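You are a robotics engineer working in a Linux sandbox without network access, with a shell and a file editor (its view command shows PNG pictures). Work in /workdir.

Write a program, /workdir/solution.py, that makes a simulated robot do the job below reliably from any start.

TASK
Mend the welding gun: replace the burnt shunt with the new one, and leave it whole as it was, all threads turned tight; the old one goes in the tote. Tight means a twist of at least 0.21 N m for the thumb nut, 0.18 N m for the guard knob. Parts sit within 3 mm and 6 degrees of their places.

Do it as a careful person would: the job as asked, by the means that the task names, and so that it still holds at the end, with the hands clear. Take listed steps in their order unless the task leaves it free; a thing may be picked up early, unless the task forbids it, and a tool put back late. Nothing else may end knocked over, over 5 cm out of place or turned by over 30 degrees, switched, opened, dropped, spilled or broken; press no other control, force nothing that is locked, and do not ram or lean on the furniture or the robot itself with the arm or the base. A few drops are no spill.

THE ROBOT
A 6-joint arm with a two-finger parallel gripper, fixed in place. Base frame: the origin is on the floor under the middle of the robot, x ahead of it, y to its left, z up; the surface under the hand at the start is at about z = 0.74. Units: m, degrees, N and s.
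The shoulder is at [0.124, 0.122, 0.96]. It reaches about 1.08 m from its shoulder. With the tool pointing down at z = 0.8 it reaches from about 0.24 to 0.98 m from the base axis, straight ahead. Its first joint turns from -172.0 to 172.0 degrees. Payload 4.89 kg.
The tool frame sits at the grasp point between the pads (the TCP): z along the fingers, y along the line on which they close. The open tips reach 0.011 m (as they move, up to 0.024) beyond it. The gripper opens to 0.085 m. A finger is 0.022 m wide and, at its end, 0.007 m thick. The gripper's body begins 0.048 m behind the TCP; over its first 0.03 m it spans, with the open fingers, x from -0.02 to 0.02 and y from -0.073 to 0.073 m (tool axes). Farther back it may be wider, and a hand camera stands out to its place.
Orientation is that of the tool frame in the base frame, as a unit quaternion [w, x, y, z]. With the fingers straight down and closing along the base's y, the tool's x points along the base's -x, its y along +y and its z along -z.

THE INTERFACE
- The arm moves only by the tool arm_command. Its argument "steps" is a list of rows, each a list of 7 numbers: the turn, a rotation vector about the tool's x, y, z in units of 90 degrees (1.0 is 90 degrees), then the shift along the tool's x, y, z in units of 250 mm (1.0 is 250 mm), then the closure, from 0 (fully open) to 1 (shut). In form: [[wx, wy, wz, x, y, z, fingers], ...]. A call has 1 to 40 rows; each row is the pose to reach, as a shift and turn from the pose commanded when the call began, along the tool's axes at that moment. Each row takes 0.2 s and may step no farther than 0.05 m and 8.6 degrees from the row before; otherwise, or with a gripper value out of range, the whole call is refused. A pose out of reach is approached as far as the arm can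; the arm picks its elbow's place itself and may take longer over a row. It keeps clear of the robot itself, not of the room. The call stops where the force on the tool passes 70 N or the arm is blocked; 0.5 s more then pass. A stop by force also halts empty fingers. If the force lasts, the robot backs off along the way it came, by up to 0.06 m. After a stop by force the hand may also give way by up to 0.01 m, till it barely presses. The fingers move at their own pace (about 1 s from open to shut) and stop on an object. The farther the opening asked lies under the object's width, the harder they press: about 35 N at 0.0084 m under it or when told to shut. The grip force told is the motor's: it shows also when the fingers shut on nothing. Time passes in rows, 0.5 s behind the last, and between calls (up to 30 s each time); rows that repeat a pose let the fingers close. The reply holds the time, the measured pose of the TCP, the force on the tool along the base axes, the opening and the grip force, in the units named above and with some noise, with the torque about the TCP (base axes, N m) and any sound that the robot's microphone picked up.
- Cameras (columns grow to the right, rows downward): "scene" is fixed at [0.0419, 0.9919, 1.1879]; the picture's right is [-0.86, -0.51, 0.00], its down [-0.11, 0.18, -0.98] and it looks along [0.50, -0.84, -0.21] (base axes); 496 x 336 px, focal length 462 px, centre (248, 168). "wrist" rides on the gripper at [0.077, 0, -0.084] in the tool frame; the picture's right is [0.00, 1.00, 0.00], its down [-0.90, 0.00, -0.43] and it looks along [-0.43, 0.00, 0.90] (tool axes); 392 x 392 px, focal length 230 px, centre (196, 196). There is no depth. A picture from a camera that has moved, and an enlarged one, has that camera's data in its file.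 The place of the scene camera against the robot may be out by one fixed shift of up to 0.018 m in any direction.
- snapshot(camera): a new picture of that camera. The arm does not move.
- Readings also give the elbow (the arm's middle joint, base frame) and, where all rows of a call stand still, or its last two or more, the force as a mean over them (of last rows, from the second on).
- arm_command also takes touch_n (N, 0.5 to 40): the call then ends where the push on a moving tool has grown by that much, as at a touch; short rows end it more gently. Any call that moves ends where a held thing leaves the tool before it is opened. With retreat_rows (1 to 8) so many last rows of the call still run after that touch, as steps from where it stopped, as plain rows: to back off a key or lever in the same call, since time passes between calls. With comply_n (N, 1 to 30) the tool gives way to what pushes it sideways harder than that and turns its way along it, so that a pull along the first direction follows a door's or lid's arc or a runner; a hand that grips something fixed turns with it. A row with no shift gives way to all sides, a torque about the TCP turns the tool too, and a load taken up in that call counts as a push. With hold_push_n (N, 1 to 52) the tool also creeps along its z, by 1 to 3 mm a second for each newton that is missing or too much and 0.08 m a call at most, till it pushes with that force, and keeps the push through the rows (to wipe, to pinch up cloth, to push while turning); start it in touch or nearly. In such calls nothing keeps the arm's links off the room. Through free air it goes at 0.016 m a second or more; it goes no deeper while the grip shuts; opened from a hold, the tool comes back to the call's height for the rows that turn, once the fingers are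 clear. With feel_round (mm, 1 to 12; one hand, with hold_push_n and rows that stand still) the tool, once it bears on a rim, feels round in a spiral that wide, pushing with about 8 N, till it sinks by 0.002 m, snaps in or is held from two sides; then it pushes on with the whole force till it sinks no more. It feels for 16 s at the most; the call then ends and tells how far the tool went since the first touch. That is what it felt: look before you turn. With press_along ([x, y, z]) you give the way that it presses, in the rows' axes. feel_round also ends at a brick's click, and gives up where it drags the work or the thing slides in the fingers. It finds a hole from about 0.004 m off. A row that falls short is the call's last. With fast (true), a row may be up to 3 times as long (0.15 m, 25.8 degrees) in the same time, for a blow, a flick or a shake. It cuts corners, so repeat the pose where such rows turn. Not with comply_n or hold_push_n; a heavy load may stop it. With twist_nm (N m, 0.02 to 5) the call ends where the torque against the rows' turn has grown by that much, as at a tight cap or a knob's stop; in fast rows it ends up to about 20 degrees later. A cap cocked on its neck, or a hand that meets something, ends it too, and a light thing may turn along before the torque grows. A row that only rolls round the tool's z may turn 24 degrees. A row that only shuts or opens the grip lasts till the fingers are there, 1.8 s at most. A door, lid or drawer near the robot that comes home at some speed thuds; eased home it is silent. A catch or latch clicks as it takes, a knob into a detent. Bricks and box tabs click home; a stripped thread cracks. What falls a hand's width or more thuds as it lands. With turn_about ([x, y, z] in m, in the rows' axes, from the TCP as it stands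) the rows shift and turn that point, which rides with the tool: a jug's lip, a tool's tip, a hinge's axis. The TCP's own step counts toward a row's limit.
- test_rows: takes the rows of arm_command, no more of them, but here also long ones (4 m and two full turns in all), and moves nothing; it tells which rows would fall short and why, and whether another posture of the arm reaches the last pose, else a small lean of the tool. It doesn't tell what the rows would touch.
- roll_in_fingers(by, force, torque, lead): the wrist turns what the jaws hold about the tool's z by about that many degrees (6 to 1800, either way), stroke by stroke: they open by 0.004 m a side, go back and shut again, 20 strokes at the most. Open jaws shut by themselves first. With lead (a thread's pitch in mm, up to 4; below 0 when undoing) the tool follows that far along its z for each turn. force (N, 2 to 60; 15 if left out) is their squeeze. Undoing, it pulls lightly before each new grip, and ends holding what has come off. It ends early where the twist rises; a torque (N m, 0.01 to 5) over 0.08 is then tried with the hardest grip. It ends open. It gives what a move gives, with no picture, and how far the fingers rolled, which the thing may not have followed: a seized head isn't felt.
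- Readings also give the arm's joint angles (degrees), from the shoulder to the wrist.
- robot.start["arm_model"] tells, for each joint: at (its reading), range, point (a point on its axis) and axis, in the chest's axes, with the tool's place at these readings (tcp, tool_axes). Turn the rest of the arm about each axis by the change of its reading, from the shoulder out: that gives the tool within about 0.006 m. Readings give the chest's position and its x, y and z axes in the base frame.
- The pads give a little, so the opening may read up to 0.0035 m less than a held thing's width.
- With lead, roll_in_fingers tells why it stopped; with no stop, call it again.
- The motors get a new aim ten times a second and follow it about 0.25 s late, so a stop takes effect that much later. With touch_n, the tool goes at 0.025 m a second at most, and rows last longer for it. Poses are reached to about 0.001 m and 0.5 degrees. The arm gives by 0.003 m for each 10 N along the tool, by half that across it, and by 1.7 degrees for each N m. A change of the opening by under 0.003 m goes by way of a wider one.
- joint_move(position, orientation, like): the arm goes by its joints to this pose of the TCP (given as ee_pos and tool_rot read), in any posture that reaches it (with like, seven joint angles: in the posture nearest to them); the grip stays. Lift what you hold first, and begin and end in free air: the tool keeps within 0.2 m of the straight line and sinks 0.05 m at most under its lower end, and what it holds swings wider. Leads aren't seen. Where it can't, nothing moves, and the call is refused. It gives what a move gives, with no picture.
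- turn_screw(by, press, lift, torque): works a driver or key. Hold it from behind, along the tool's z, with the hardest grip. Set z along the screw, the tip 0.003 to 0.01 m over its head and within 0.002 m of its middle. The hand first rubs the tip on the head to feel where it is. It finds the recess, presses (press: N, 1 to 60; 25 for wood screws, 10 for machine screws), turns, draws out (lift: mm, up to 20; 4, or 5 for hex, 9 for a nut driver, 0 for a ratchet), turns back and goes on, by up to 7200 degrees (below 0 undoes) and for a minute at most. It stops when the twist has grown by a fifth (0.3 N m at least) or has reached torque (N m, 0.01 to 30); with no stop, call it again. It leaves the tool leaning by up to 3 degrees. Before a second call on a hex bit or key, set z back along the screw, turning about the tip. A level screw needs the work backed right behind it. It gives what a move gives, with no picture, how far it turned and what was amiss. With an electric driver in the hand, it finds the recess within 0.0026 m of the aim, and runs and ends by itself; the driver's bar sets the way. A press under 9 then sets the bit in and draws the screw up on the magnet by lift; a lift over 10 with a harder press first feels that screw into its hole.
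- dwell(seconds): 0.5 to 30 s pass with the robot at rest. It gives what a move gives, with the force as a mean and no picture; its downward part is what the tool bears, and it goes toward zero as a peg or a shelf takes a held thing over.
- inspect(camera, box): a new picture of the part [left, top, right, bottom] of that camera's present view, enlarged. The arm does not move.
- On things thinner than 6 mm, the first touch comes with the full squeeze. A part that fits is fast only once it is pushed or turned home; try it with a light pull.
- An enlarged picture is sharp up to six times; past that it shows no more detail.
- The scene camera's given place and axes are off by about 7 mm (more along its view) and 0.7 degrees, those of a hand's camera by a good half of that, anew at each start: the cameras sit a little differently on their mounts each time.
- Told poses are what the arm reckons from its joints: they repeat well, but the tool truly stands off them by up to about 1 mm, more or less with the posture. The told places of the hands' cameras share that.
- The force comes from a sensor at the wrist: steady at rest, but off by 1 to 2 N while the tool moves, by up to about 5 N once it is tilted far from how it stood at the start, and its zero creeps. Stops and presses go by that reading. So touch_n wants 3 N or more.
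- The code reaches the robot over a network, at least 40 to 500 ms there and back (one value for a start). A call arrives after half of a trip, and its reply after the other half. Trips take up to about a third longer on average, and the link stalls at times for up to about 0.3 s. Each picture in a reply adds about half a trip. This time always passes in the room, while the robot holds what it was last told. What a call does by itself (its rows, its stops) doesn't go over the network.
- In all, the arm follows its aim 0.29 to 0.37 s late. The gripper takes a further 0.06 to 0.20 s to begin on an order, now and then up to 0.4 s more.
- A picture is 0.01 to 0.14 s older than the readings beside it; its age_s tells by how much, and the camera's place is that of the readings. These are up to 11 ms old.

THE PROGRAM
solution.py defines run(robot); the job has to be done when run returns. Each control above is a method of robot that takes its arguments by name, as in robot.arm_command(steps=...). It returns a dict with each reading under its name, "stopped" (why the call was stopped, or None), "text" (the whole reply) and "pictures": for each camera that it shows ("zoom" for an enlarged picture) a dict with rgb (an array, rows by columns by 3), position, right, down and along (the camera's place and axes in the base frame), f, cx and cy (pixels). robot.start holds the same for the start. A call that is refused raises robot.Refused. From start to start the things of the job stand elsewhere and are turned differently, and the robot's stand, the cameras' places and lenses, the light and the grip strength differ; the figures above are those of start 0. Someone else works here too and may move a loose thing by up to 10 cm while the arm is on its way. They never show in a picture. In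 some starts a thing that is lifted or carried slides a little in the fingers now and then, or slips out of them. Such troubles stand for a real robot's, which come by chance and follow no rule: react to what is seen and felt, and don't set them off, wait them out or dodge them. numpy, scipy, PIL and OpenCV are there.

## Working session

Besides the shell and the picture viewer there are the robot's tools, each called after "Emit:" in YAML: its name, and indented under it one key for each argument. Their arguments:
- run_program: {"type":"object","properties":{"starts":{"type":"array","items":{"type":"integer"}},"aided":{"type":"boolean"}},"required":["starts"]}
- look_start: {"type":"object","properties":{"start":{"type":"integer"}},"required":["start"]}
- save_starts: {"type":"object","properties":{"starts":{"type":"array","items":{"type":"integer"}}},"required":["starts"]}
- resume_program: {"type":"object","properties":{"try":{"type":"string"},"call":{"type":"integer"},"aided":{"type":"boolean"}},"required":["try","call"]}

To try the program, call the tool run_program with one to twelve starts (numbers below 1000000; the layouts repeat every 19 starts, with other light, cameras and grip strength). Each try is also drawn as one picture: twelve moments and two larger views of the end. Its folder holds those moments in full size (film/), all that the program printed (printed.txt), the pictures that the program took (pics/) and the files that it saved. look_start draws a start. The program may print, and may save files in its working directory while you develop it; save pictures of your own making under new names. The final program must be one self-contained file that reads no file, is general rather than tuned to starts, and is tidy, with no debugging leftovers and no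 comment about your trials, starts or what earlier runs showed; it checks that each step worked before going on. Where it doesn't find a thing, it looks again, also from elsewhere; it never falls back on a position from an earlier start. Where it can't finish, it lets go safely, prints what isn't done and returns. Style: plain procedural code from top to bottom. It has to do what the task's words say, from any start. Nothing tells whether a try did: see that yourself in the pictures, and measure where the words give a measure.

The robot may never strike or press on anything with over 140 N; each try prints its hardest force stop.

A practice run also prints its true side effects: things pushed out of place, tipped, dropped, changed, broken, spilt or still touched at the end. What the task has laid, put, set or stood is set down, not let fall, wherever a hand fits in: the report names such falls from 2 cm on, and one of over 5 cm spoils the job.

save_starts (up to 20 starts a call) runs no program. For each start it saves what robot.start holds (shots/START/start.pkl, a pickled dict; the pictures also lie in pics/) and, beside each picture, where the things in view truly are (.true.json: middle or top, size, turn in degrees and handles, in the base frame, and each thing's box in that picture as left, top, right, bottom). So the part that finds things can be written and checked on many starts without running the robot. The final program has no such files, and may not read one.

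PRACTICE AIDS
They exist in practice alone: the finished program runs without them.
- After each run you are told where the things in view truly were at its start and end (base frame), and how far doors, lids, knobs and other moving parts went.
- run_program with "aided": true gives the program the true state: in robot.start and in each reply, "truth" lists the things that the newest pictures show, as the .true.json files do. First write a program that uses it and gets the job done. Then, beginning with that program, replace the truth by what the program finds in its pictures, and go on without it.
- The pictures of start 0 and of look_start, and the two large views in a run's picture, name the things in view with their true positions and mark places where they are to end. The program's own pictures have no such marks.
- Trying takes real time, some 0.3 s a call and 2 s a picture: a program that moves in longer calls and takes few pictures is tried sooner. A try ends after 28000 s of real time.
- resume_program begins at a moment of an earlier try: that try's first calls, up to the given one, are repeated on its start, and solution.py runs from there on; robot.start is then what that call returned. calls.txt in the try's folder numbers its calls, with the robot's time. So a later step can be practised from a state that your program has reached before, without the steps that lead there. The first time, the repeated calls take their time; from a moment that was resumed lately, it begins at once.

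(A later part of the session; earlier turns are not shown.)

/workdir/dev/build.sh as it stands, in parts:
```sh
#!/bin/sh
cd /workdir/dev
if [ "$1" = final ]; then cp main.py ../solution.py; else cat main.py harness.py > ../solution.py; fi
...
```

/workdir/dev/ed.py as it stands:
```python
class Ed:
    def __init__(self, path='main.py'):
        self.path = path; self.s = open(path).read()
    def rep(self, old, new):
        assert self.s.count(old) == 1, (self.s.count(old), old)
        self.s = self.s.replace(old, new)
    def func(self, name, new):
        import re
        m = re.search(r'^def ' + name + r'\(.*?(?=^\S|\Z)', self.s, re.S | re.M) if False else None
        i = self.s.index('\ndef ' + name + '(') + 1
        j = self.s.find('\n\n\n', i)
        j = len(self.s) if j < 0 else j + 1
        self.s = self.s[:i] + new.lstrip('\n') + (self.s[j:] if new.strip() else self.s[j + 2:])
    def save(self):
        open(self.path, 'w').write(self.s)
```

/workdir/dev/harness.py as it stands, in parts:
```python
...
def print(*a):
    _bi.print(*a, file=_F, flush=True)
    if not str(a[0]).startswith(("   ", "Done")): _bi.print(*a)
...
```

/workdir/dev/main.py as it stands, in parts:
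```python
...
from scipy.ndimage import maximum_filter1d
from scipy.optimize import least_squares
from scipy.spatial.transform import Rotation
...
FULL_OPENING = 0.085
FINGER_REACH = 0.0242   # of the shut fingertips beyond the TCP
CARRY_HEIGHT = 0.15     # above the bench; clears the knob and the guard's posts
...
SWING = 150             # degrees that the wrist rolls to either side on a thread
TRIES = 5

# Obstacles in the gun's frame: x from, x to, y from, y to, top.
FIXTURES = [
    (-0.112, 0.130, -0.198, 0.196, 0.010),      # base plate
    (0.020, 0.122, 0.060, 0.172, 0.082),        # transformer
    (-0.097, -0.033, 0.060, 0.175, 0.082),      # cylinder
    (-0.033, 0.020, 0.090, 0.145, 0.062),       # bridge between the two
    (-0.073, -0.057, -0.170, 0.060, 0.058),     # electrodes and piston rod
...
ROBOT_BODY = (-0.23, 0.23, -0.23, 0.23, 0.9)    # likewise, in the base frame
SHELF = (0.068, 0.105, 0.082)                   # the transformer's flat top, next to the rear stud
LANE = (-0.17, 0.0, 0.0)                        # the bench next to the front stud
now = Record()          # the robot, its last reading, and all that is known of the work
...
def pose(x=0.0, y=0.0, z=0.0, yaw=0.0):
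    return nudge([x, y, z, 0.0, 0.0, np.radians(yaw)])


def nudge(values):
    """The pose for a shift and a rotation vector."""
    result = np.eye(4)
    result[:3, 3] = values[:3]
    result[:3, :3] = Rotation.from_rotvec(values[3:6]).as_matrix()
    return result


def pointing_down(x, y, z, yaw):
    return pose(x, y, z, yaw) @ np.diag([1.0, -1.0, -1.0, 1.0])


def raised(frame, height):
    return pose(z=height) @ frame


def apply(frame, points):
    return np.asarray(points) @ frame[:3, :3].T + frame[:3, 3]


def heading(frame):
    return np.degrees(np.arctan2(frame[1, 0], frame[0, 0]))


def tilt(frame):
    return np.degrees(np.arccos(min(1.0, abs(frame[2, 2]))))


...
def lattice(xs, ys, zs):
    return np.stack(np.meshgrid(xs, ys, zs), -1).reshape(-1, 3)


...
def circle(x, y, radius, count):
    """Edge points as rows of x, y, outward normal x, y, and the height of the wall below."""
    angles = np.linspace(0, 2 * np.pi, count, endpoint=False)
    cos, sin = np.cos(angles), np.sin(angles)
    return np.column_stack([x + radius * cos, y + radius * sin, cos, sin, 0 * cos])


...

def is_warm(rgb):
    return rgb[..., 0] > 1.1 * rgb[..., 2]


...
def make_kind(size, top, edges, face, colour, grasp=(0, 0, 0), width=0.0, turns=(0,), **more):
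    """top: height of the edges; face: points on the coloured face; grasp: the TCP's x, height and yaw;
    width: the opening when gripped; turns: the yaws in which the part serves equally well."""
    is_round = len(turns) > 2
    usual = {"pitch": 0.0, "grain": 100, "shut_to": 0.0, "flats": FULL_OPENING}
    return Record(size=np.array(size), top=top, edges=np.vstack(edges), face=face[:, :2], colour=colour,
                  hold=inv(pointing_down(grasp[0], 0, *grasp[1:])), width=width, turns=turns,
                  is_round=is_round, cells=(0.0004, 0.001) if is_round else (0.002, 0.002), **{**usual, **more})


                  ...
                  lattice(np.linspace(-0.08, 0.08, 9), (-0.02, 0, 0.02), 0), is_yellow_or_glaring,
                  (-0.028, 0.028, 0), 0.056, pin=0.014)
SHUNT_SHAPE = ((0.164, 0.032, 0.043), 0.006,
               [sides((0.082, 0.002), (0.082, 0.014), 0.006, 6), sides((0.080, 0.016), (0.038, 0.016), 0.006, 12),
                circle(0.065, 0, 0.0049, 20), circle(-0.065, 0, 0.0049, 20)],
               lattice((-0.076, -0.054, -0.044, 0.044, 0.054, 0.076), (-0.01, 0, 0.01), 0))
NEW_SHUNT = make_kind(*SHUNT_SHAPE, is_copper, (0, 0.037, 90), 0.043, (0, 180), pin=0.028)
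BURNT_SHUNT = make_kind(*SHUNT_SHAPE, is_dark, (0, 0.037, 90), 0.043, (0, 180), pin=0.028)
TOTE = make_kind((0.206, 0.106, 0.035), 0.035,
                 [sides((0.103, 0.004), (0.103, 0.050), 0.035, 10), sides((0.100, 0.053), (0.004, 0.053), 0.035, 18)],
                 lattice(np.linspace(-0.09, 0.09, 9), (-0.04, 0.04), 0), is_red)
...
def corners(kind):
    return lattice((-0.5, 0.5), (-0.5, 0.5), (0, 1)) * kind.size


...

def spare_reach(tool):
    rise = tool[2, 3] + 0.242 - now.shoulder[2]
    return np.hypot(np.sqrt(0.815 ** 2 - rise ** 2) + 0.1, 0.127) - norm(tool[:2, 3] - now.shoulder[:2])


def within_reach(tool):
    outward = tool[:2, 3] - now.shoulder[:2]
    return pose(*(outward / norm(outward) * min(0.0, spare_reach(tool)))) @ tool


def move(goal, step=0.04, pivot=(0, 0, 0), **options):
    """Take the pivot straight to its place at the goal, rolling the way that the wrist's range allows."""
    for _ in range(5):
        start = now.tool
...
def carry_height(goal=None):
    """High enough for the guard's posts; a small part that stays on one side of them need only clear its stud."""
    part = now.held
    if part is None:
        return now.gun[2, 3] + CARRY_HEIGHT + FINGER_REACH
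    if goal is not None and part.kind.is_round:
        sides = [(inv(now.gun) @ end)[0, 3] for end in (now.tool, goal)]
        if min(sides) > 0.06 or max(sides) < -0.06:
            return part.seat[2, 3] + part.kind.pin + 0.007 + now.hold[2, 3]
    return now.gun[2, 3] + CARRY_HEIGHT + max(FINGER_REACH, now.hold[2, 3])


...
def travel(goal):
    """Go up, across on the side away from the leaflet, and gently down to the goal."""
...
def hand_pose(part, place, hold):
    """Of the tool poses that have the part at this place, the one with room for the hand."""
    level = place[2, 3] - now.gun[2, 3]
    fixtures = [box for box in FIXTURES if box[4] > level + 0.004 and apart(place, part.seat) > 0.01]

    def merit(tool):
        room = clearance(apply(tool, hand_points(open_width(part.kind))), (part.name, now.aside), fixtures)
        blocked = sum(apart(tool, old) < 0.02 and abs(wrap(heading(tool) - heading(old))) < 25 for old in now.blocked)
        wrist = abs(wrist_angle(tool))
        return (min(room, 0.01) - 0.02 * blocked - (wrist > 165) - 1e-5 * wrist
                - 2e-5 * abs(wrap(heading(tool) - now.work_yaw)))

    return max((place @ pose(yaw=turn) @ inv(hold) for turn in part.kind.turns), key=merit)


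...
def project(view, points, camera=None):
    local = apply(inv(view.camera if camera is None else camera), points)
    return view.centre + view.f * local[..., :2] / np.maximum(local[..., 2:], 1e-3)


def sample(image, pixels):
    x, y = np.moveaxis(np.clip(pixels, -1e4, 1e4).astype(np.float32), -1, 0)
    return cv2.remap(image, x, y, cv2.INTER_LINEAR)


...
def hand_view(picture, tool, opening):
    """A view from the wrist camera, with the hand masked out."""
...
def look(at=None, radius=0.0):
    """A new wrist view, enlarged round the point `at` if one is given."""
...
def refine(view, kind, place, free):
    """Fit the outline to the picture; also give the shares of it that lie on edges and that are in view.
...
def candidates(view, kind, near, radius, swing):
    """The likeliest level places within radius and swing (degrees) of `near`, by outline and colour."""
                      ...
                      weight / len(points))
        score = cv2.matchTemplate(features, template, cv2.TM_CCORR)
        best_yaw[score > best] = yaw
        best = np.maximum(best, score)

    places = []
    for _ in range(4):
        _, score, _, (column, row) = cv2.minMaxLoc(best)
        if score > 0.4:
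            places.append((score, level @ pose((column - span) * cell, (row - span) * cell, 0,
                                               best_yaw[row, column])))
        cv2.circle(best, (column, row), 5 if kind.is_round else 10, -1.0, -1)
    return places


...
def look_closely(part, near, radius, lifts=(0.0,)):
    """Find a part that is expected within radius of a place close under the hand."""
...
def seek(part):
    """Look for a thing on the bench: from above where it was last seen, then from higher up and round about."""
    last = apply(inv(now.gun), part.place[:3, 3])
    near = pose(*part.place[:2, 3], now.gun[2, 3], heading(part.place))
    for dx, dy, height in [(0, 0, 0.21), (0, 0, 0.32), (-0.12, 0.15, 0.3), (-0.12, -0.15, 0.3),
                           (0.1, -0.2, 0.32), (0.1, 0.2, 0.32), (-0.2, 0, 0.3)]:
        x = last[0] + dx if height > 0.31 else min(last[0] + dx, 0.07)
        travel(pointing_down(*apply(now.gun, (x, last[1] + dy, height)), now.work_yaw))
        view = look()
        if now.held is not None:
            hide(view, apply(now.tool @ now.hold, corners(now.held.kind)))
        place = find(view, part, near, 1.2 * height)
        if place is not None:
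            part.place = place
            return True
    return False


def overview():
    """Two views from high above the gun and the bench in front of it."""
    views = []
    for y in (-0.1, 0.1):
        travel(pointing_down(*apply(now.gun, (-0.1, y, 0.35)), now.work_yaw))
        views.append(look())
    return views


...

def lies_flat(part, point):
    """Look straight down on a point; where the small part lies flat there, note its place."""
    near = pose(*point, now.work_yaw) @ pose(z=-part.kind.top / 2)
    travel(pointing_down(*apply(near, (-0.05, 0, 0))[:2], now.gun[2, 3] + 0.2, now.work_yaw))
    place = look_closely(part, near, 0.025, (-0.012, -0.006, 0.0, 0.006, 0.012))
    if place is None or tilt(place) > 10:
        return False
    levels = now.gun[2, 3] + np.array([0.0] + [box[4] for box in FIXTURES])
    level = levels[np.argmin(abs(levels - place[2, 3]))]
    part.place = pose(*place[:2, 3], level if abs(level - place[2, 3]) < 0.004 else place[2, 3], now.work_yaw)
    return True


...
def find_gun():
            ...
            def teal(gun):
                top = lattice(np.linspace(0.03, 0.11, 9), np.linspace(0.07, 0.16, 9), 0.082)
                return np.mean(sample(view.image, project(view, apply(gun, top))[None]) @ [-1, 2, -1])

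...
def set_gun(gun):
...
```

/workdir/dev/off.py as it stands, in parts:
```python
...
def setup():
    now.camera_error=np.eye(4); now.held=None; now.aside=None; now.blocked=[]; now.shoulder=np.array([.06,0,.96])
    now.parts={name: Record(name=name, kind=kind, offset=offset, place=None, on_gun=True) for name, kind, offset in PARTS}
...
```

View /tmp/m.png

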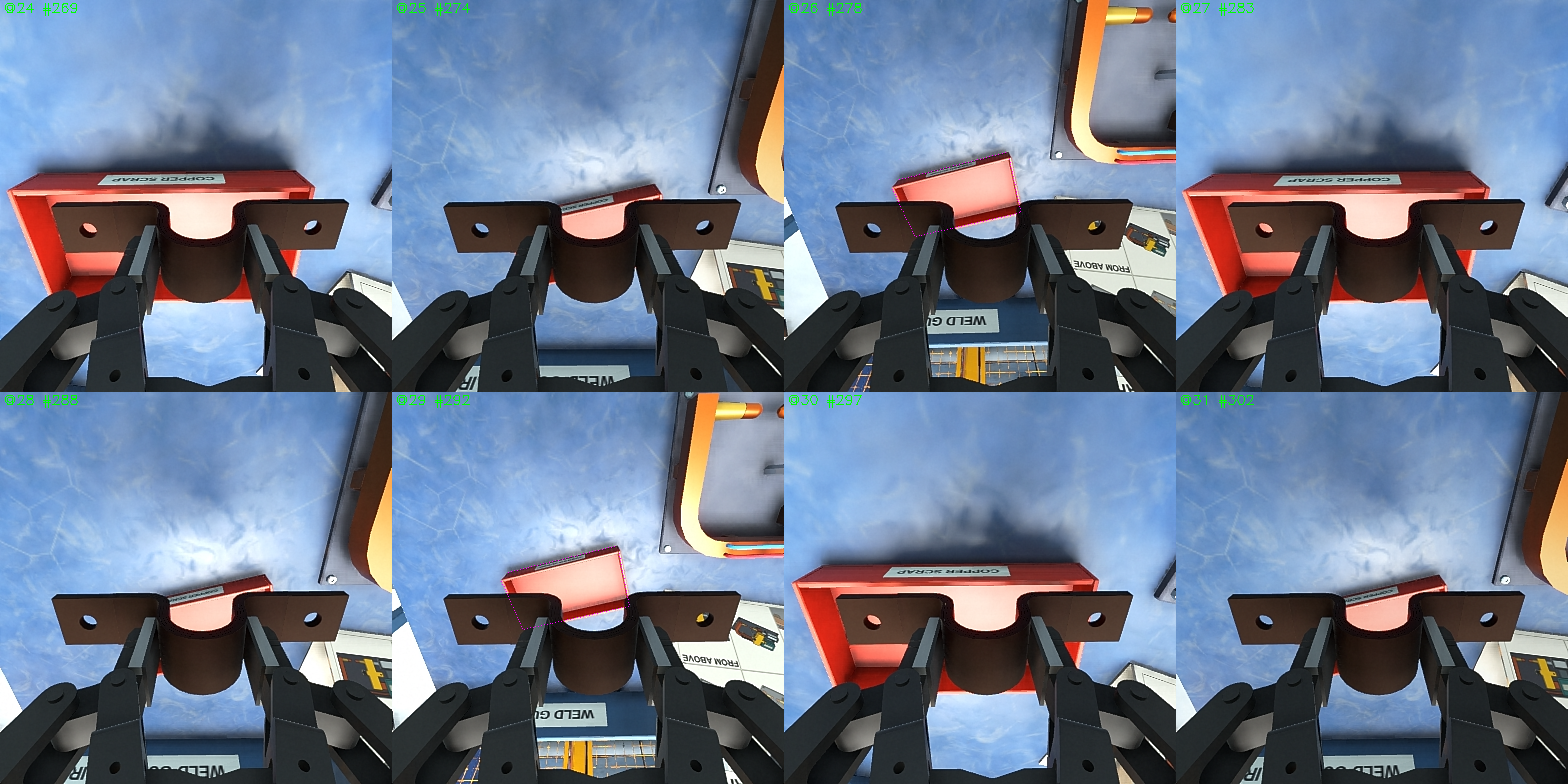

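```bash
cd /workdir; for r in 029_start4 029_start18 030_start0 030_start15 030_start5; do echo == $r; grep " tote \| burnt shunt " runs/$r/log.txt | grep "@" | cut -c1-200; done; for r in 029_start15 030_start0 030_start15 030_start5; do echo == $r; grep -B7 -A3 "slipped" runs/$r/log.txt | cut -c1-210; done; ls runs/030_start0
```

```text
== 029_start4
   @5 tote OK r0.550 free=False score0.92 sup0.85 vis0.95 merit1.82 next1.54 at[0.6769, -0.276, 0.7402] h82.0 tl0.0 err([-2.1, 2.0, 0.2], -0.0, None)
   @6 tote NONE r0.550 free=False score0.46 sup0.62 vis1.00 merit1.07 next0.96 at[0.9299, 0.3019, 0.7402] h-7.7 tl0.0 err([250.9, 579.9, 0.2], -89.7, None)
   @13 burnt shunt OK r0.012 free=False score0.65 sup0.83 vis0.95 merit1.51 next0.00 at[0.6098, 0.0998, 0.8102] h179.9 tl0.0 err([-0.2, -0.2, 0.2], -0.1, 0)
   @14 tote OK r0.120 free=False score0.48 sup0.88 vis0.50 merit1.84 next0.00 at[0.6771, -0.2768, 0.7402] h82.0 tl0.0 err([-1.9, 1.2, 0.2], -0.0, None)
   @15 burnt shunt OK r0.030 free=False score0.96 sup0.85 vis1.00 merit1.81 next0.96 at[0.6765, -0.2767, 0.7442] h82.1 tl0.0 err([-0.5, 0.3, 0.2], 0.1, 0)
== 029_start18
   @5 tote OK r0.550 free=False score0.98 sup0.92 vis1.00 merit1.90 next1.51 at[0.9481, -0.1912, 0.7399] h74.9 tl0.0 err([-2.9, -1.2, -0.1], -0.1, None)
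   @6 tote NONE r0.550 free=False score0.52 sup0.52 vis1.00 merit1.03 next1.28 at[0.7306, 0.1274, 0.7399] h-89.1 tl0.0 err([-220.4, 317.4, -0.1], 15.9, None)
   @13 burnt shunt OK r0.012 free=False score0.67 sup0.73 vis1.00 merit1.40 next0.00 at[0.7605, 0.0499, 0.8099] h179.9 tl0.0 err([0.5, -0.1, -0.1], -0.1, 0)
   @14 tote OK r0.120 free=False score0.48 sup0.93 vis0.50 merit1.90 next0.00 at[0.9489, -0.1905, 0.7399] h74.7 tl0.0 err([-2.1, -0.5, -0.1], -0.3, None)
   @15 burnt shunt OK r0.030 free=False score0.95 sup0.83 vis1.00 merit1.78 next0.95 at[0.9481, -0.1902, 0.7439] h74.7 tl0.0 err([0.1, 0.8, -0.1], -0.3, 0)
== 030_start0
   @5 tote OK r0.550 free=False score0.90 sup0.83 vis0.90 merit1.83 next1.56 at[0.6642, -0.392, 0.7399] h-84.4 tl0.0 err([-0.8, 3.0, -0.1], 0.6, None)
   @6 tote NONE r0.550 free=False score0.52 sup0.61 vis1.00 merit1.13 next0.96 at[0.5812, 0.0759, 0.7399] h-88.9 tl0.0 err([-83.8, 470.9, -0.1], -3.9, None)
   @23 burnt shunt OK r0.012 free=False score0.65 sup0.76 vis0.91 merit1.48 next0.00 at[0.6112, 0.0002, 0.8099] h179.9 tl0.0 err([1.2, 0.2, -0.1], -0.1, 0)
   @24 tote OK r0.120 free=False score0.48 sup0.89 vis0.50 merit1.86 next0.00 at[0.6643, -0.3955, 0.7399] h-84.6 tl0.0 err([-0.7, -0.5, -0.1], 0.4, None)
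   @25 burnt shunt OK r0.030 free=False score0.94 sup0.84 vis1.00 merit1.78 next0.96 at[0.6651, -0.3951, 0.7439] h95.4 tl0.0 err([0.1, 0.9, -0.1], 0.4, 0)
== 030_start15
   @5 tote NONE r0.550 free=False score0.46 sup0.56 vis0.98 merit1.03 next1.10 at[0.6322, 0.4919, 0.7399] h-138.1 tl0.0 err([336.2, -257.1, -0.1], 84.9, None)
   @6 tote OK r0.550 free=False score0.96 sup0.84 vis1.00 merit1.79 next1.51 at[0.2967, 0.7464, 0.7399] h136.7 tl0.0 err([0.7, -2.6, -0.1], -0.3, None)
   @23 burnt shunt OK r0.012 free=False score0.68 sup0.78 vis1.00 merit1.46 next0.00 at[0.559, 0.558, 0.8099] h-135.0 tl0.0 err([0.0, -1.0, -0.1], -0.0, 0)
   @24 tote OK r0.120 free=False score0.48 sup1.00 vis0.50 merit1.96 next1.52 at[0.2965, 0.7469, 0.7399] h136.9 tl0.0 err([0.5, -2.1, -0.1], -0.1, None)
   @25 burnt shunt OK r0.030 free=False score0.95 sup0.82 vis1.00 merit1.77 next0.95 at[0.3026, 0.7406, 0.7439] h136.8 tl0.0 err([0.6, -0.4, -0.1], -0.2, 0)
== 030_start5
   @5 tote OK r0.550 free=False score0.92 sup0.94 vis0.95 merit1.92 next1.55 at[0.6735, 0.4132, 0.7404] h-18.0 tl0.0 err([-1.5, -1.8, 0.4], 0.0, None)
   @6 tote NONE r0.550 free=False score0.47 sup0.49 vis1.00 merit0.96 next1.01 at[0.2856, 0.6065, 0.7404] h-44.9 tl0.0 err([-389.4, 191.5, 0.4], -26.9, None)
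   @25 burnt shunt OK r0.012 free=False score0.71 sup0.72 vis1.00 merit1.44 next0.00 at[0.3609, 0.5733, 0.8104] h-135.0 tl0.0 err([-0.1, 0.3, 0.4], 0.0, 0)
   @26 tote OK r0.120 free=False score0.48 sup0.82 vis0.50 merit1.79 next1.41 at[0.6764, 0.4123, 0.7404] h-18.1 tl0.0 err([1.4, -2.7, 0.4], -0.1, None)
   @27 burnt shunt OK r0.030 free=False score0.95 sup0.73 vis1.00 merit1.69 next0.99 at[0.6766, 0.4109, 0.7444] h161.9 tl0.0 err([0.6, -0.1, 0.4], -0.1, 0)
== 029_start15
   #294 t672 arm_3  p[0.7359, 0.1415, 0.782] h-135.0 tl0.5 j7 -44.5 F[0.54, 0.11, -0.41] Tz0.01 o0.048 
   #295 t675 arm_11 {'touch_n': 4} p[0.7359, 0.1415, 0.7654] h-135.0 tl0.3 j7 -44.4 F[0.29, 0.07, -0.03] Tz0.0 o0.048 
   #296 t677 arm_1  p[0.7359, 0.1415, 0.7655] h-134.9 tl0.3 j7 -44.4 F[0.24, 0.11, 0.26] Tz0.0 o0.0296 
   #297 t680 arm_6  p[0.7358, 0.1413, 0.9145] h-135.0 tl0.5 j7 -44.4 F[0.46, 0.54, -0.11] Tz-0.01 o0.0237 heard: thud | stopped in row 6: the held thing left the tool; the commanded pose is now the measured one
   #298 t681 arm_4  p[0.7358, 0.1413, 0.9145] h-135.0 tl0.5 j7 -44.4 F[0.84, 0.49, -0.31] Tz-0.01 o0.0237 
   #299 t682 arm_1  p[0.7358, 0.1413, 0.9145] h-135.0 tl0.5 j7 -44.4 F[0.7, 0.31, -0.29] Tz-0.02 o0.0484 
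   #300 t684 arm_3  p[0.7357, 0.1413, 0.9177] h-135.0 tl0.5 j7 -44.4 F[0.08, 0.33, -1.2] Tz-0.01 o0.0484 
Trying again: the front washer slipped out of the fingers.
   #301 t685 arm_3  p[0.7358, 0.1413, 0.9505] h-135.0 tl0.5 j7 -44.4 F[-0.2, 0.45, -0.74] Tz0.0 o0.0484 
   #302 t687 arm_5  p[0.8065, 0.2123, 0.9487] h-135.0 tl0.4 j7 -39.0 F[0.43, 0.44, -0.4] Tz-0.01 o0.0484 
   #303 t688 arm_3  p[0.8064, 0.2121, 0.9508] h-135.0 tl0.3 j7 -39.1 F[-0.36, 0.23, -0.88] Tz-0.02 o0.0484 
--
   #308 t699 arm_3  p[0.8719, 0.1201, 0.7827] h-104.5 tl0.2 j7 -76.3 F[0.28, -0.16, -0.36] Tz0.0 o0.0484 
   #309 t702 arm_11 {'touch_n': 4} p[0.8722, 0.1206, 0.7648] h-105.1 tl0.5 j7 -75.8 F[0.27, -0.47, 0.13] Tz0.01 o0.0484 
   #310 t704 arm_1  p[0.8722, 0.1206, 0.7649] h-105.1 tl0.5 j7 -75.8 F[0.29, -0.36, 0.22] Tz0.0 o0.0296 
   #311 t706 arm_6  p[0.8729, 0.1205, 0.9147] h-105.1 tl0.3 j7 -75.8 F[-0.26, -0.1, -0.19] Tz-0.03 o0.0237 stopped in row 6: the held thing left the tool; the commanded pose is now the measured one
   #312 t708 arm_4  p[0.8729, 0.1205, 0.9146] h-105.1 tl0.3 j7 -75.8 F[0.42, -0.06, -0.17] Tz-0.02 o0.0237 
   #313 t709 arm_1  p[0.8729, 0.1205, 0.9146] h-105.1 tl0.3 j7 -75.8 F[0.35, 0.04, -0.13] Tz-0.02 o0.0484 
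   #314 t710 arm_3  p[0.8728, 0.1205, 0.9176] h-105.1 tl0.3 j7 -75.8 F[0.6, -0.03, -0.74] Tz0.0 o0.0484 
Trying again: the front washer slipped out of the fingers.
   #315 t712 arm_3  p[0.8728, 0.1206, 0.9498] h-105.1 tl0.3 j7 -75.8 F[-0.28, 0.07, -0.5] Tz-0.01 o0.0484 
   #316 t714 arm_6  p[0.8852, 0.1332, 0.9493] h-134.8 tl0.1 j7 -45.3 F[0.17, 0.32, -0.69] Tz-0.02 o0.0484 
   #317 t715 arm_3  p[0.8861, 0.1333, 0.9502] h-135.3 tl0.1 j7 -44.8 F[0.43, 0.43, -0.87] Tz-0.01 o0.0484 
== 030_start0
   #280 t663 arm_3  p[0.7392, 0.2394, 0.8149] h-156.1 tl0.0 j7 -15.2 F[0.2, -0.68, 0.78] Tz0.01 o0.0609 
   #281 t668 arm_22 {'touch_n': 4} p[0.7388, 0.2393, 0.7765] h-156.1 tl0.0 j7 -15.2 F[-0.2, -0.54, 0.72] Tz0.02 o0.0609 
   #282 t670 arm_1  p[0.7389, 0.2391, 0.7767] h-156.1 tl0.1 j7 -15.2 F[-0.6, -0.58, 1.18] Tz0.04 o0.0441 
   #283 t672 arm_6  p[0.7384, 0.2388, 0.9273] h-156.1 tl0.3 j7 -15.2 F[-0.85, -0.83, 0.88] Tz-0.02 o0.0 stopped in row 6: the held thing left the tool; the commanded pose is now the measured one
   #284 t674 arm_4  p[0.7384, 0.2388, 0.9274] h-156.1 tl0.3 j7 -15.2 F[-0.36, -0.37, 0.14] Tz-0.02 o0.0 
   #285 t676 arm_1  p[0.7384, 0.2388, 0.9273] h-156.1 tl0.3 j7 -15.2 F[-0.37, -0.45, 0.04] Tz-0.01 o0.0603 
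   #286 t677 arm_3  p[0.7385, 0.2386, 0.9304] h-156.1 tl0.3 j7 -15.2 F[-0.09, -0.63, 0.16] Tz-0.02 o0.0603 
Trying again: the new shunt slipped out of the fingers.
   #287 t679 arm_3  p[0.7385, 0.2385, 0.9497] h-156.1 tl0.3 j7 -15.2 F[-0.38, -0.81, 0.72] Tz0.0 o0.0603 
   #288 t680 arm_4  p[0.6809, 0.2385, 0.9504] h-156.1 tl0.4 j7 -14.5 F[-0.4, -0.65, 0.36] Tz0.0 o0.0603 
   #289 t682 arm_6  p[0.6803, 0.2392, 0.9497] h180.0 tl0.4 j7 9.3 F[-0.14, -0.57, 0.59] Tz0.0 o0.0603 
== 030_start15
   #360 t773 arm_3  p[0.7209, 0.3541, 0.7817] h-134.7 tl0.0 j7 -27.5 F[0.65, 0.53, -0.14] Tz0.0 o0.048 
   #361 t776 arm_11 {'touch_n': 4} p[0.7205, 0.3543, 0.7653] h-134.7 tl0.0 j7 -27.5 F[0.31, -0.71, -0.38] Tz0.01 o0.048 
   #362 t778 arm_1  p[0.7215, 0.3543, 0.7655] h-135.2 tl0.1 j7 -27.0 F[0.15, -0.23, -0.3] Tz0.0 o0.0296 
   #363 t780 arm_6  p[0.7212, 0.3544, 0.9142] h-135.2 tl0.3 j7 -26.9 F[-0.36, -0.32, 0.1] Tz-0.01 o0.0237 stopped in row 6: the held thing left the tool; the commanded pose is now the measured one
   #364 t781 arm_4  p[0.7212, 0.3544, 0.9142] h-135.2 tl0.3 j7 -26.9 F[0.36, 0.4, -0.69] Tz-0.01 o0.0237 
   #365 t783 arm_1  p[0.7212, 0.3544, 0.9141] h-135.2 tl0.3 j7 -26.9 F[0.38, 0.36, -0.78] Tz0.0 o0.0484 
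   #366 t784 arm_3  p[0.7212, 0.3544, 0.9175] h-135.2 tl0.3 j7 -26.9 F[0.4, 0.53, -0.78] Tz0.01 o0.0484 
Trying again: the front washer slipped out of the fingers.
   #367 t786 arm_7  p[0.721, 0.3543, 1.09] h-135.2 tl0.3 j7 -26.9 F[0.26, -0.24, 0.19] Tz0.0 o0.0484 
   #368 t789 arm_12  p[0.5439, 0.6799, 1.089] h-134.7 tl0.1 j7 0.0 F[0.07, -0.25, 0.21] Tz0.01 o0.0484 
   #369 t790 arm_3  p[0.5445, 0.6801, 1.0895] h-135.2 tl0.4 j7 0.5 F[0.08, -0.26, -0.61] Tz-0.03 o0.0484 
== 030_start5
   #91 t223 arm_12 {'touch_n': 15} p[0.3801, 0.5924, 0.8747] h-135.0 tl0.4 j7 5.1 F[-0.13, 0.21, -1.17] Tz-0.01 o0.056 
   #92 t225 arm_4  p[0.3802, 0.5924, 0.9183] h-135.0 tl0.4 j7 5.1 F[-0.27, 0.19, -1.09] Tz0.0 o0.056 
   #93 t228 arm_10  p[0.1475, 0.8116, 0.9185] h-135.1 tl0.2 j7 29.5 F[-0.48, 0.73, -0.9] Tz0.0 o0.056 
   #94 t232 arm_25 {'touch_n': 8} p[0.1475, 0.8128, 0.8325] h-135.1 tl0.2 j7 29.5 F[-0.2, -0.1, -0.2] Tz0.0 o0.0 stopped in row 20: the held thing left the tool; the commanded pose is now the measured one
   #95 t234 arm_4  p[0.1476, 0.8124, 0.8316] h-135.1 tl0.3 j7 29.5 F[-0.04, 0.26, -0.28] Tz0.0 o0.0 
   #96 t236 arm_1  p[0.1476, 0.8124, 0.8316] h-135.1 tl0.3 j7 29.5 F[-0.11, 0.35, -0.21] Tz0.0 o0.0735 
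   #97 t238 arm_3  p[0.1475, 0.8124, 0.8348] h-135.1 tl0.3 j7 29.5 F[-0.1, 0.34, -0.27] Tz0.0 o0.0735 
Trying again: the guard slipped out of the fingers.
   #98 t240 arm_4  p[0.1474, 0.8122, 0.9143] h-135.1 tl0.3 j7 29.5 F[-0.1, -0.05, 0.24] Tz0.0 o0.0735 
   #99 t242 arm_3  p[0.1472, 0.8123, 0.9501] h-135.1 tl0.1 j7 29.5 F[-0.15, 0.06, -0.15] Tz0.0 o0.0735 
   @11 guard OK r0.252 free=False score0.97 sup1.00 vis1.00 merit1.97 next1.06 at[0.1307, 0.7851, 0.7404] h-135.7 tl0.0 err([-0.3, 0.1, 0.4], 0.3, 0)
calls.txt
film
film.png
log.pkl
log.txt
pics
printed.txt
solution.py
```

```bash
cd /workdir/dev; cp main.py main_v2.py; python -c "import scipy, numpy, cv2; print(scipy.__version__, numpy.__version__, cv2.__version__)"
cat > /tmp/e1.py <<'EOF'
import sys; sys.path.insert(0,'/workdir/dev')
from ed import Ed
e=Ed()
e.rep("from scipy.optimize import least_squares","from scipy.optimize import differential_evolution, least_squares")
e.rep("TRIES = 5\n","TRIES = 8\n")
e.rep("(0.020, 0.122, 0.060, 0.172, 0.082),        # transformer","(0.020, 0.122, 0.060, 0.172, 0.088),        # transformer")
e.rep("SHELF = (0.068, 0.105, 0.082) ","SHELF = (0.068, 0.105, 0.088) ")
e.rep("np.linspace(0.07, 0.16, 9), 0.082)","np.linspace(0.07, 0.16, 9), SHELF[2])")
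e.func("spare_reach",'''
def spare_reach(tool):
    wrist = apply(tool, (0, 0, -0.242)) - now.shoulder
    return np.hypot(np.sqrt(0.815 ** 2 - wrist[2] ** 2) + 0.1, 0.127) - norm(wrist[:2])


def leaning(tool):
    """Far out, the hand leans about its closing line, by as little as leaves some reach to spare."""
    if spare_reach(tool) > 0.015:
        return tool
    return max((tool @ pitched(angle) for angle in range(-30, 31, 3)),
               key=lambda option: min(spare_reach(option), 0.015) - 0.0005 * tilt(option))
''')
e.rep('''def pointing_down(''','''def pitched(angle):
    return nudge([0, 0, 0, 0, np.radians(angle), 0])


def pointing_down(''')
e.rep("return max((place @ pose(yaw=turn) @ inv(hold) for turn in part.kind.turns), key=merit)",
      "return max((leaning(place @ pose(yaw=turn) @ inv(hold)) for turn in part.kind.turns), key=merit)")
e.rep("        if score > 0.4:\n","        if score > (0.4 if kind.is_round else 0.3):\n")
e.rep("        travel(pointing_down(*apply(now.gun, (x, last[1] + dy, height)), now.work_yaw))","        travel(leaning(pointing_down(*apply(now.gun, (x, last[1] + dy, height)), now.work_yaw)))")
e.save()
EOF
python /tmp/e1.py
cat > /tmp/t.py <<'EOF'
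from off import *
setup(); L=pickle.load(open('/workdir/runs/030_start7/log.pkl','rb'))
for i in (24,25,27,28):
    e=L[i]; now.camera_error=e['error']; v=hand_view(e['pic'],e['tool'],e['opening'])
    name, near, radius, swing, lifts, place, cam, seen = e['asks'][0]
    v.seen=seen.astype('f4')
    for s,p in candidates(v,TOTE,near,radius,swing):
        q,sup,vis=refine(v,TOTE,p,False); print(i,round(s,2),round(sup,2),round(vis,2),q[:2,3].round(4))
set_gun(pose(0.5375,0.538,0.74,45))
for n in now.parts.values(): n.place=None
h=hand_pose(now.parts['burnt shunt'],pose(0.93,0.4165,0.744,-31.4),BURNT_SHUNT.hold); print(tilt(h),heading(h),h[2,0],spare_reach(h),spare_reach(raised(h,0.056)))
EOF
PYTHONPATH=. python /tmp/t.py
```

```text
1.16.1 2.3.5 4.12.0Traceback (most recent call last):
  File "/tmp/t.py", line 1, in <module>
    from off import *
  File "/workdir/dev/off.py", line 2, in <module>
    import main as M, numpy as np, cv2, pickle, glob
  File "/workdir/dev/main.py", line 8, in <module>
    import cv2
ModuleNotFoundError: No module named 'cv2'
```

```bash
cd /workdir/dev; echo $PYTHONPATH; cp /tmp/t.py ./t7.py; python t7.py
```

```text
24 0.32 0.52 0.43 [0.9185 0.4058]
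24 0.31 0.42 0.49 [0.8782 0.326 ]
27 0.33 0.56 0.43 [0.9215 0.404 ]
17.999999999999986 -121.40000000000003 -0.30901699437494745 0.019406508115134447 0.013990876109164052
```

```bash
cd /workdir/dev
cat > /tmp/e2.py <<'EOF'
import sys; sys.path.insert(0,'/workdir/dev')
from ed import Ed
e=Ed()
# ---- shapes
e.rep('''def is_warm(rgb):''','''def extruded(profile, half_width):
    """Points along both rims of a profile in x and z, which is mirrored in x."""
    return np.array([(sx * x, sy * half_width, z) for x, z in profile for sx in (1, -1) for sy in (1, -1)])


def is_warm(rgb):''')
e.rep('''    width: the opening when gripped; turns: the yaws in which the part serves equally well."""
    is_round = len(turns) > 2
    usual = {"pitch": 0.0, "grain": 100, "shut_to": 0.0, "flats": FULL_OPENING}
''','''    width: the opening when gripped; turns: the yaws in which the part serves equally well;
    skin: points on its solid shape; handles: x, height, yaw and width of grips for when it lies askew."""
    is_round = len(turns) > 2
    usual = {"pitch": 0.0, "grain": 100, "shut_to": 0.0, "flats": FULL_OPENING,
             "handles": [(0, top / 2, yaw, size[0]) for yaw in range(0, 180, 15)]}
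''')
e.rep('''                  (-0.028, 0.028, 0), 0.056, pin=0.014)
''','''                  (-0.028, 0.028, 0), 0.056, pin=0.014,
                  skin=np.vstack([extruded(lattice(np.linspace(0.008, 0.088, 6), (0, 0.033), 0)[:, :2], 0.028),
                                  lattice((-0.013, 0.013), (-0.065, -0.05, -0.035, 0.035, 0.05, 0.065), 0.033)]),
                  handles=[(x, 0.016, 0, 0.056) for x in (-0.03, 0.03, -0.06, 0.06)])
''')
e.rep('''NEW_SHUNT = make_kind(*SHUNT_SHAPE, is_copper, (0, 0.037, 90), 0.043, (0, 180), pin=0.028)
BURNT_SHUNT = make_kind(*SHUNT_SHAPE, is_dark, (0, 0.037, 90), 0.043, (0, 180), pin=0.028)
''','''SHUNT_BODY = {"skin": extruded([*lattice(np.linspace(0.03, 0.082, 4), (0, 0.006), 0)[:, :2], (0.017, 0), (0.022, 0.012),
                                *circle(0, 0.021, 0.022, 16)[:5, :2]], 0.016),
              "handles": [(0, 0.024, 90, 0.044), (0, 0.034, 0, 0.032)], "pin": 0.028}
NEW_SHUNT = make_kind(*SHUNT_SHAPE, is_copper, (0, 0.037, 90), 0.043, (0, 180), **SHUNT_BODY)
BURNT_SHUNT = make_kind(*SHUNT_SHAPE, is_dark, (0, 0.037, 90), 0.043, (0, 180), **SHUNT_BODY)
''')
e.rep('''    return np.degrees(np.arccos(min(1.0, abs(frame[2, 2]))))
''','''    return np.degrees(np.arccos(min(1.0, abs(frame[2, 2]))))
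''')
e.rep('''    return now.gun[2, 3] + CARRY_HEIGHT + max(FINGER_REACH, now.hold[2, 3])
''','''    hang = now.tool[2, 3] - apply(now.tool @ now.hold, corners(part.kind))[:, 2].min()
    return now.gun[2, 3] + CARRY_HEIGHT + max(FINGER_REACH, hang)
''')
e.func("overview",'''
def overview(middle):
    """Three views from high above, round about a point in the gun's frame."""
    views = []
    for dx, dy in ((0, -0.12), (-0.1, 0), (0, 0.12)):
        travel(pointing_down(*apply(now.gun, (min(middle[0], 0.05) + dx, middle[1] + dy, 0.35)), now.work_yaw))
        views.append(look())
    return views


def remember(part, place, destination):
    """Picture the way that a part is about to go, so as to see where it ends up should it fall."""
    middle = apply(inv(now.gun), (place[:3, 3] + destination[:3, 3]) / 2)
    part.memory = Record(middle=middle, place=place, views=overview(middle))
''')
e.func("changes",'''
def evidence(part, old, new):
    """How much each pixel of the new view, unlike the old, seems to show the part: from 0 to 1."""
    rows, columns = np.indices(new.seen.shape)
    rays = np.dstack([(np.dstack([columns, rows]) - new.centre) / new.f, np.ones(rows.shape)])
    pixels = project(old, apply(new.camera, 0.42 * rays))
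    was = sample(old.image, pixels)
    new.seen *= sample(old.seen, pixels) > 0.99
    present = new.image * np.median(was[new.seen > 0] / (new.image[new.seen > 0] + 1))
    low, high = cv2.erode(was, np.ones((3, 3))), cv2.dilate(was, np.ones((3, 3)))
    changed = np.clip(np.maximum(present - high, low - present).max(-1) / 25 - 0.2, 0, 1).astype(np.float32)
    outline = project(new, apply(part.memory.place, corners(part.kind) * [1.1, 1.1, 1]))
    cv2.fillConvexPoly(changed, cv2.convexHull(outline.astype(np.int32)), float(not part.kind.is_round))
    return changed * new.seen * (part.kind.is_round or part.kind.colour(new.image))


def likely_points(part, views, maps):
    """The points, likeliest first, on which the evidence of the views agrees."""
    axis, heights = np.arange(-0.4, 0.4, 0.003), np.arange(0.005, 0.15, 0.005)
    grid = apply(now.gun, lattice(axis, axis, heights) + [*part.memory.middle[:2], 0])
    grid = grid.reshape(len(axis), -1, 3)
    blur = 4 if part.kind.is_round else 12
    score = sum(np.sqrt(sample(cv2.GaussianBlur(shown, (0, 0), blur), project(view, grid)))
                for view, shown in zip(views, maps))
    points = []
    while score.max() > 0.7 and len(points) < 3:
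        points.append(grid[np.unravel_index(np.argmax(score), score.shape)])
        score[norm(grid[..., :2] - points[-1][:2], axis=-1) < 0.03] = 0.0
    return points


def fit_silhouettes(kind, views, maps, point):
    """The pose, any way up, in which the part's shape best keeps inside its silhouettes."""
    fields = []
    for view, shown in zip(views, maps):
        mask = cv2.morphologyEx(np.uint8(shown > 0.3), cv2.MORPH_CLOSE, np.ones((3, 3)))
        outside = cv2.distanceTransform(1 - mask, cv2.DIST_L2, 3)
        fields.append(np.where(view.seen > 0, outside / (outside + 4), 0.3).astype(np.float32))
    middle = kind.skin.mean(0)

    def cost(values):
        turns = Rotation.from_euler("xyz", values[3:].T, degrees=True).as_matrix()
        points = values[:3].T[:, None] + (kind.skin - middle) @ turns.transpose(0, 2, 1)
        sunk = np.clip(now.gun[2, 3] - points[..., 2].min(1), 0, None)
        return 30 * sunk + sum(sample(field, project(view, points)).mean(1) for view, field in zip(views, fields))

    bounds = [*np.add.outer(point[:2], (-0.07, 0.07)), now.gun[2, 3] + np.array([0.01, 0.16]),
              (-180, 180), (-60, 60), (-20, 200)]
    best = differential_evolution(cost, bounds, popsize=60, maxiter=200, tol=0.001, seed=0, polish=False,
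                                  vectorized=True, updating="deferred").x
    return nudge([*best[:3], *Rotation.from_euler("xyz", best[3:], degrees=True).as_rotvec()]) @ pose(*-middle)


def locate(part):
    """Guesses, likeliest first, at the pose of a part that has fallen."""
    views = overview(part.memory.middle)
    maps = [evidence(part, old, new) for old, new in zip(part.memory.views, views)]
    points = likely_points(part, views, maps)
    if part.kind.is_round:
        return [pose(*point, now.work_yaw) @ pose(z=-part.kind.top / 2) for point in points]
    return [fit_silhouettes(part.kind, views, maps, point) for point in points[:1]]
''')
e.func("lies_flat",'''
def lies_flat(part, guess):
    """Look straight down on a guessed place; where the part lies flat there, note its place."""
    near = pose(*guess[:3, 3], heading(guess))
    travel(pointing_down(*(near[:2, 3] - 0.05 * pose(yaw=now.work_yaw)[:2, 0]), now.gun[2, 3] + 0.22, now.work_yaw))
    place = look_closely(part, near, 0.025, (-0.012, -0.006, 0.0, 0.006, 0.012))
    if place is None or tilt(place) > 10:
        return False
    levels = now.gun[2, 3] + np.array([0.0] + [box[4] for box in FIXTURES])
    level = levels[np.argmin(abs(levels - place[2, 3]))]
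    part.place = pose(*place[:2, 3], level if abs(level - place[2, 3]) < 0.004 else place[2, 3], heading(place))
    return part.kind.is_round or level == levels[0]
''')
e.save()
EOF
python /tmp/e2.py; grep -n "lies_flat\|now.before\|picked_from" main.py
```

```text
706:def lies_flat(part, guess):
903:        points = changes(now.before, overview())
904:        if any(lies_flat(part, point) for point in points + [now.picked_from]):
910:        lay_flat(part, max(points, key=lambda point: norm(point - now.picked_from) > 0.012))
996:        now.before, now.picked_from = overview(), apply(part.place, (0, 0, part.kind.top / 2))
```

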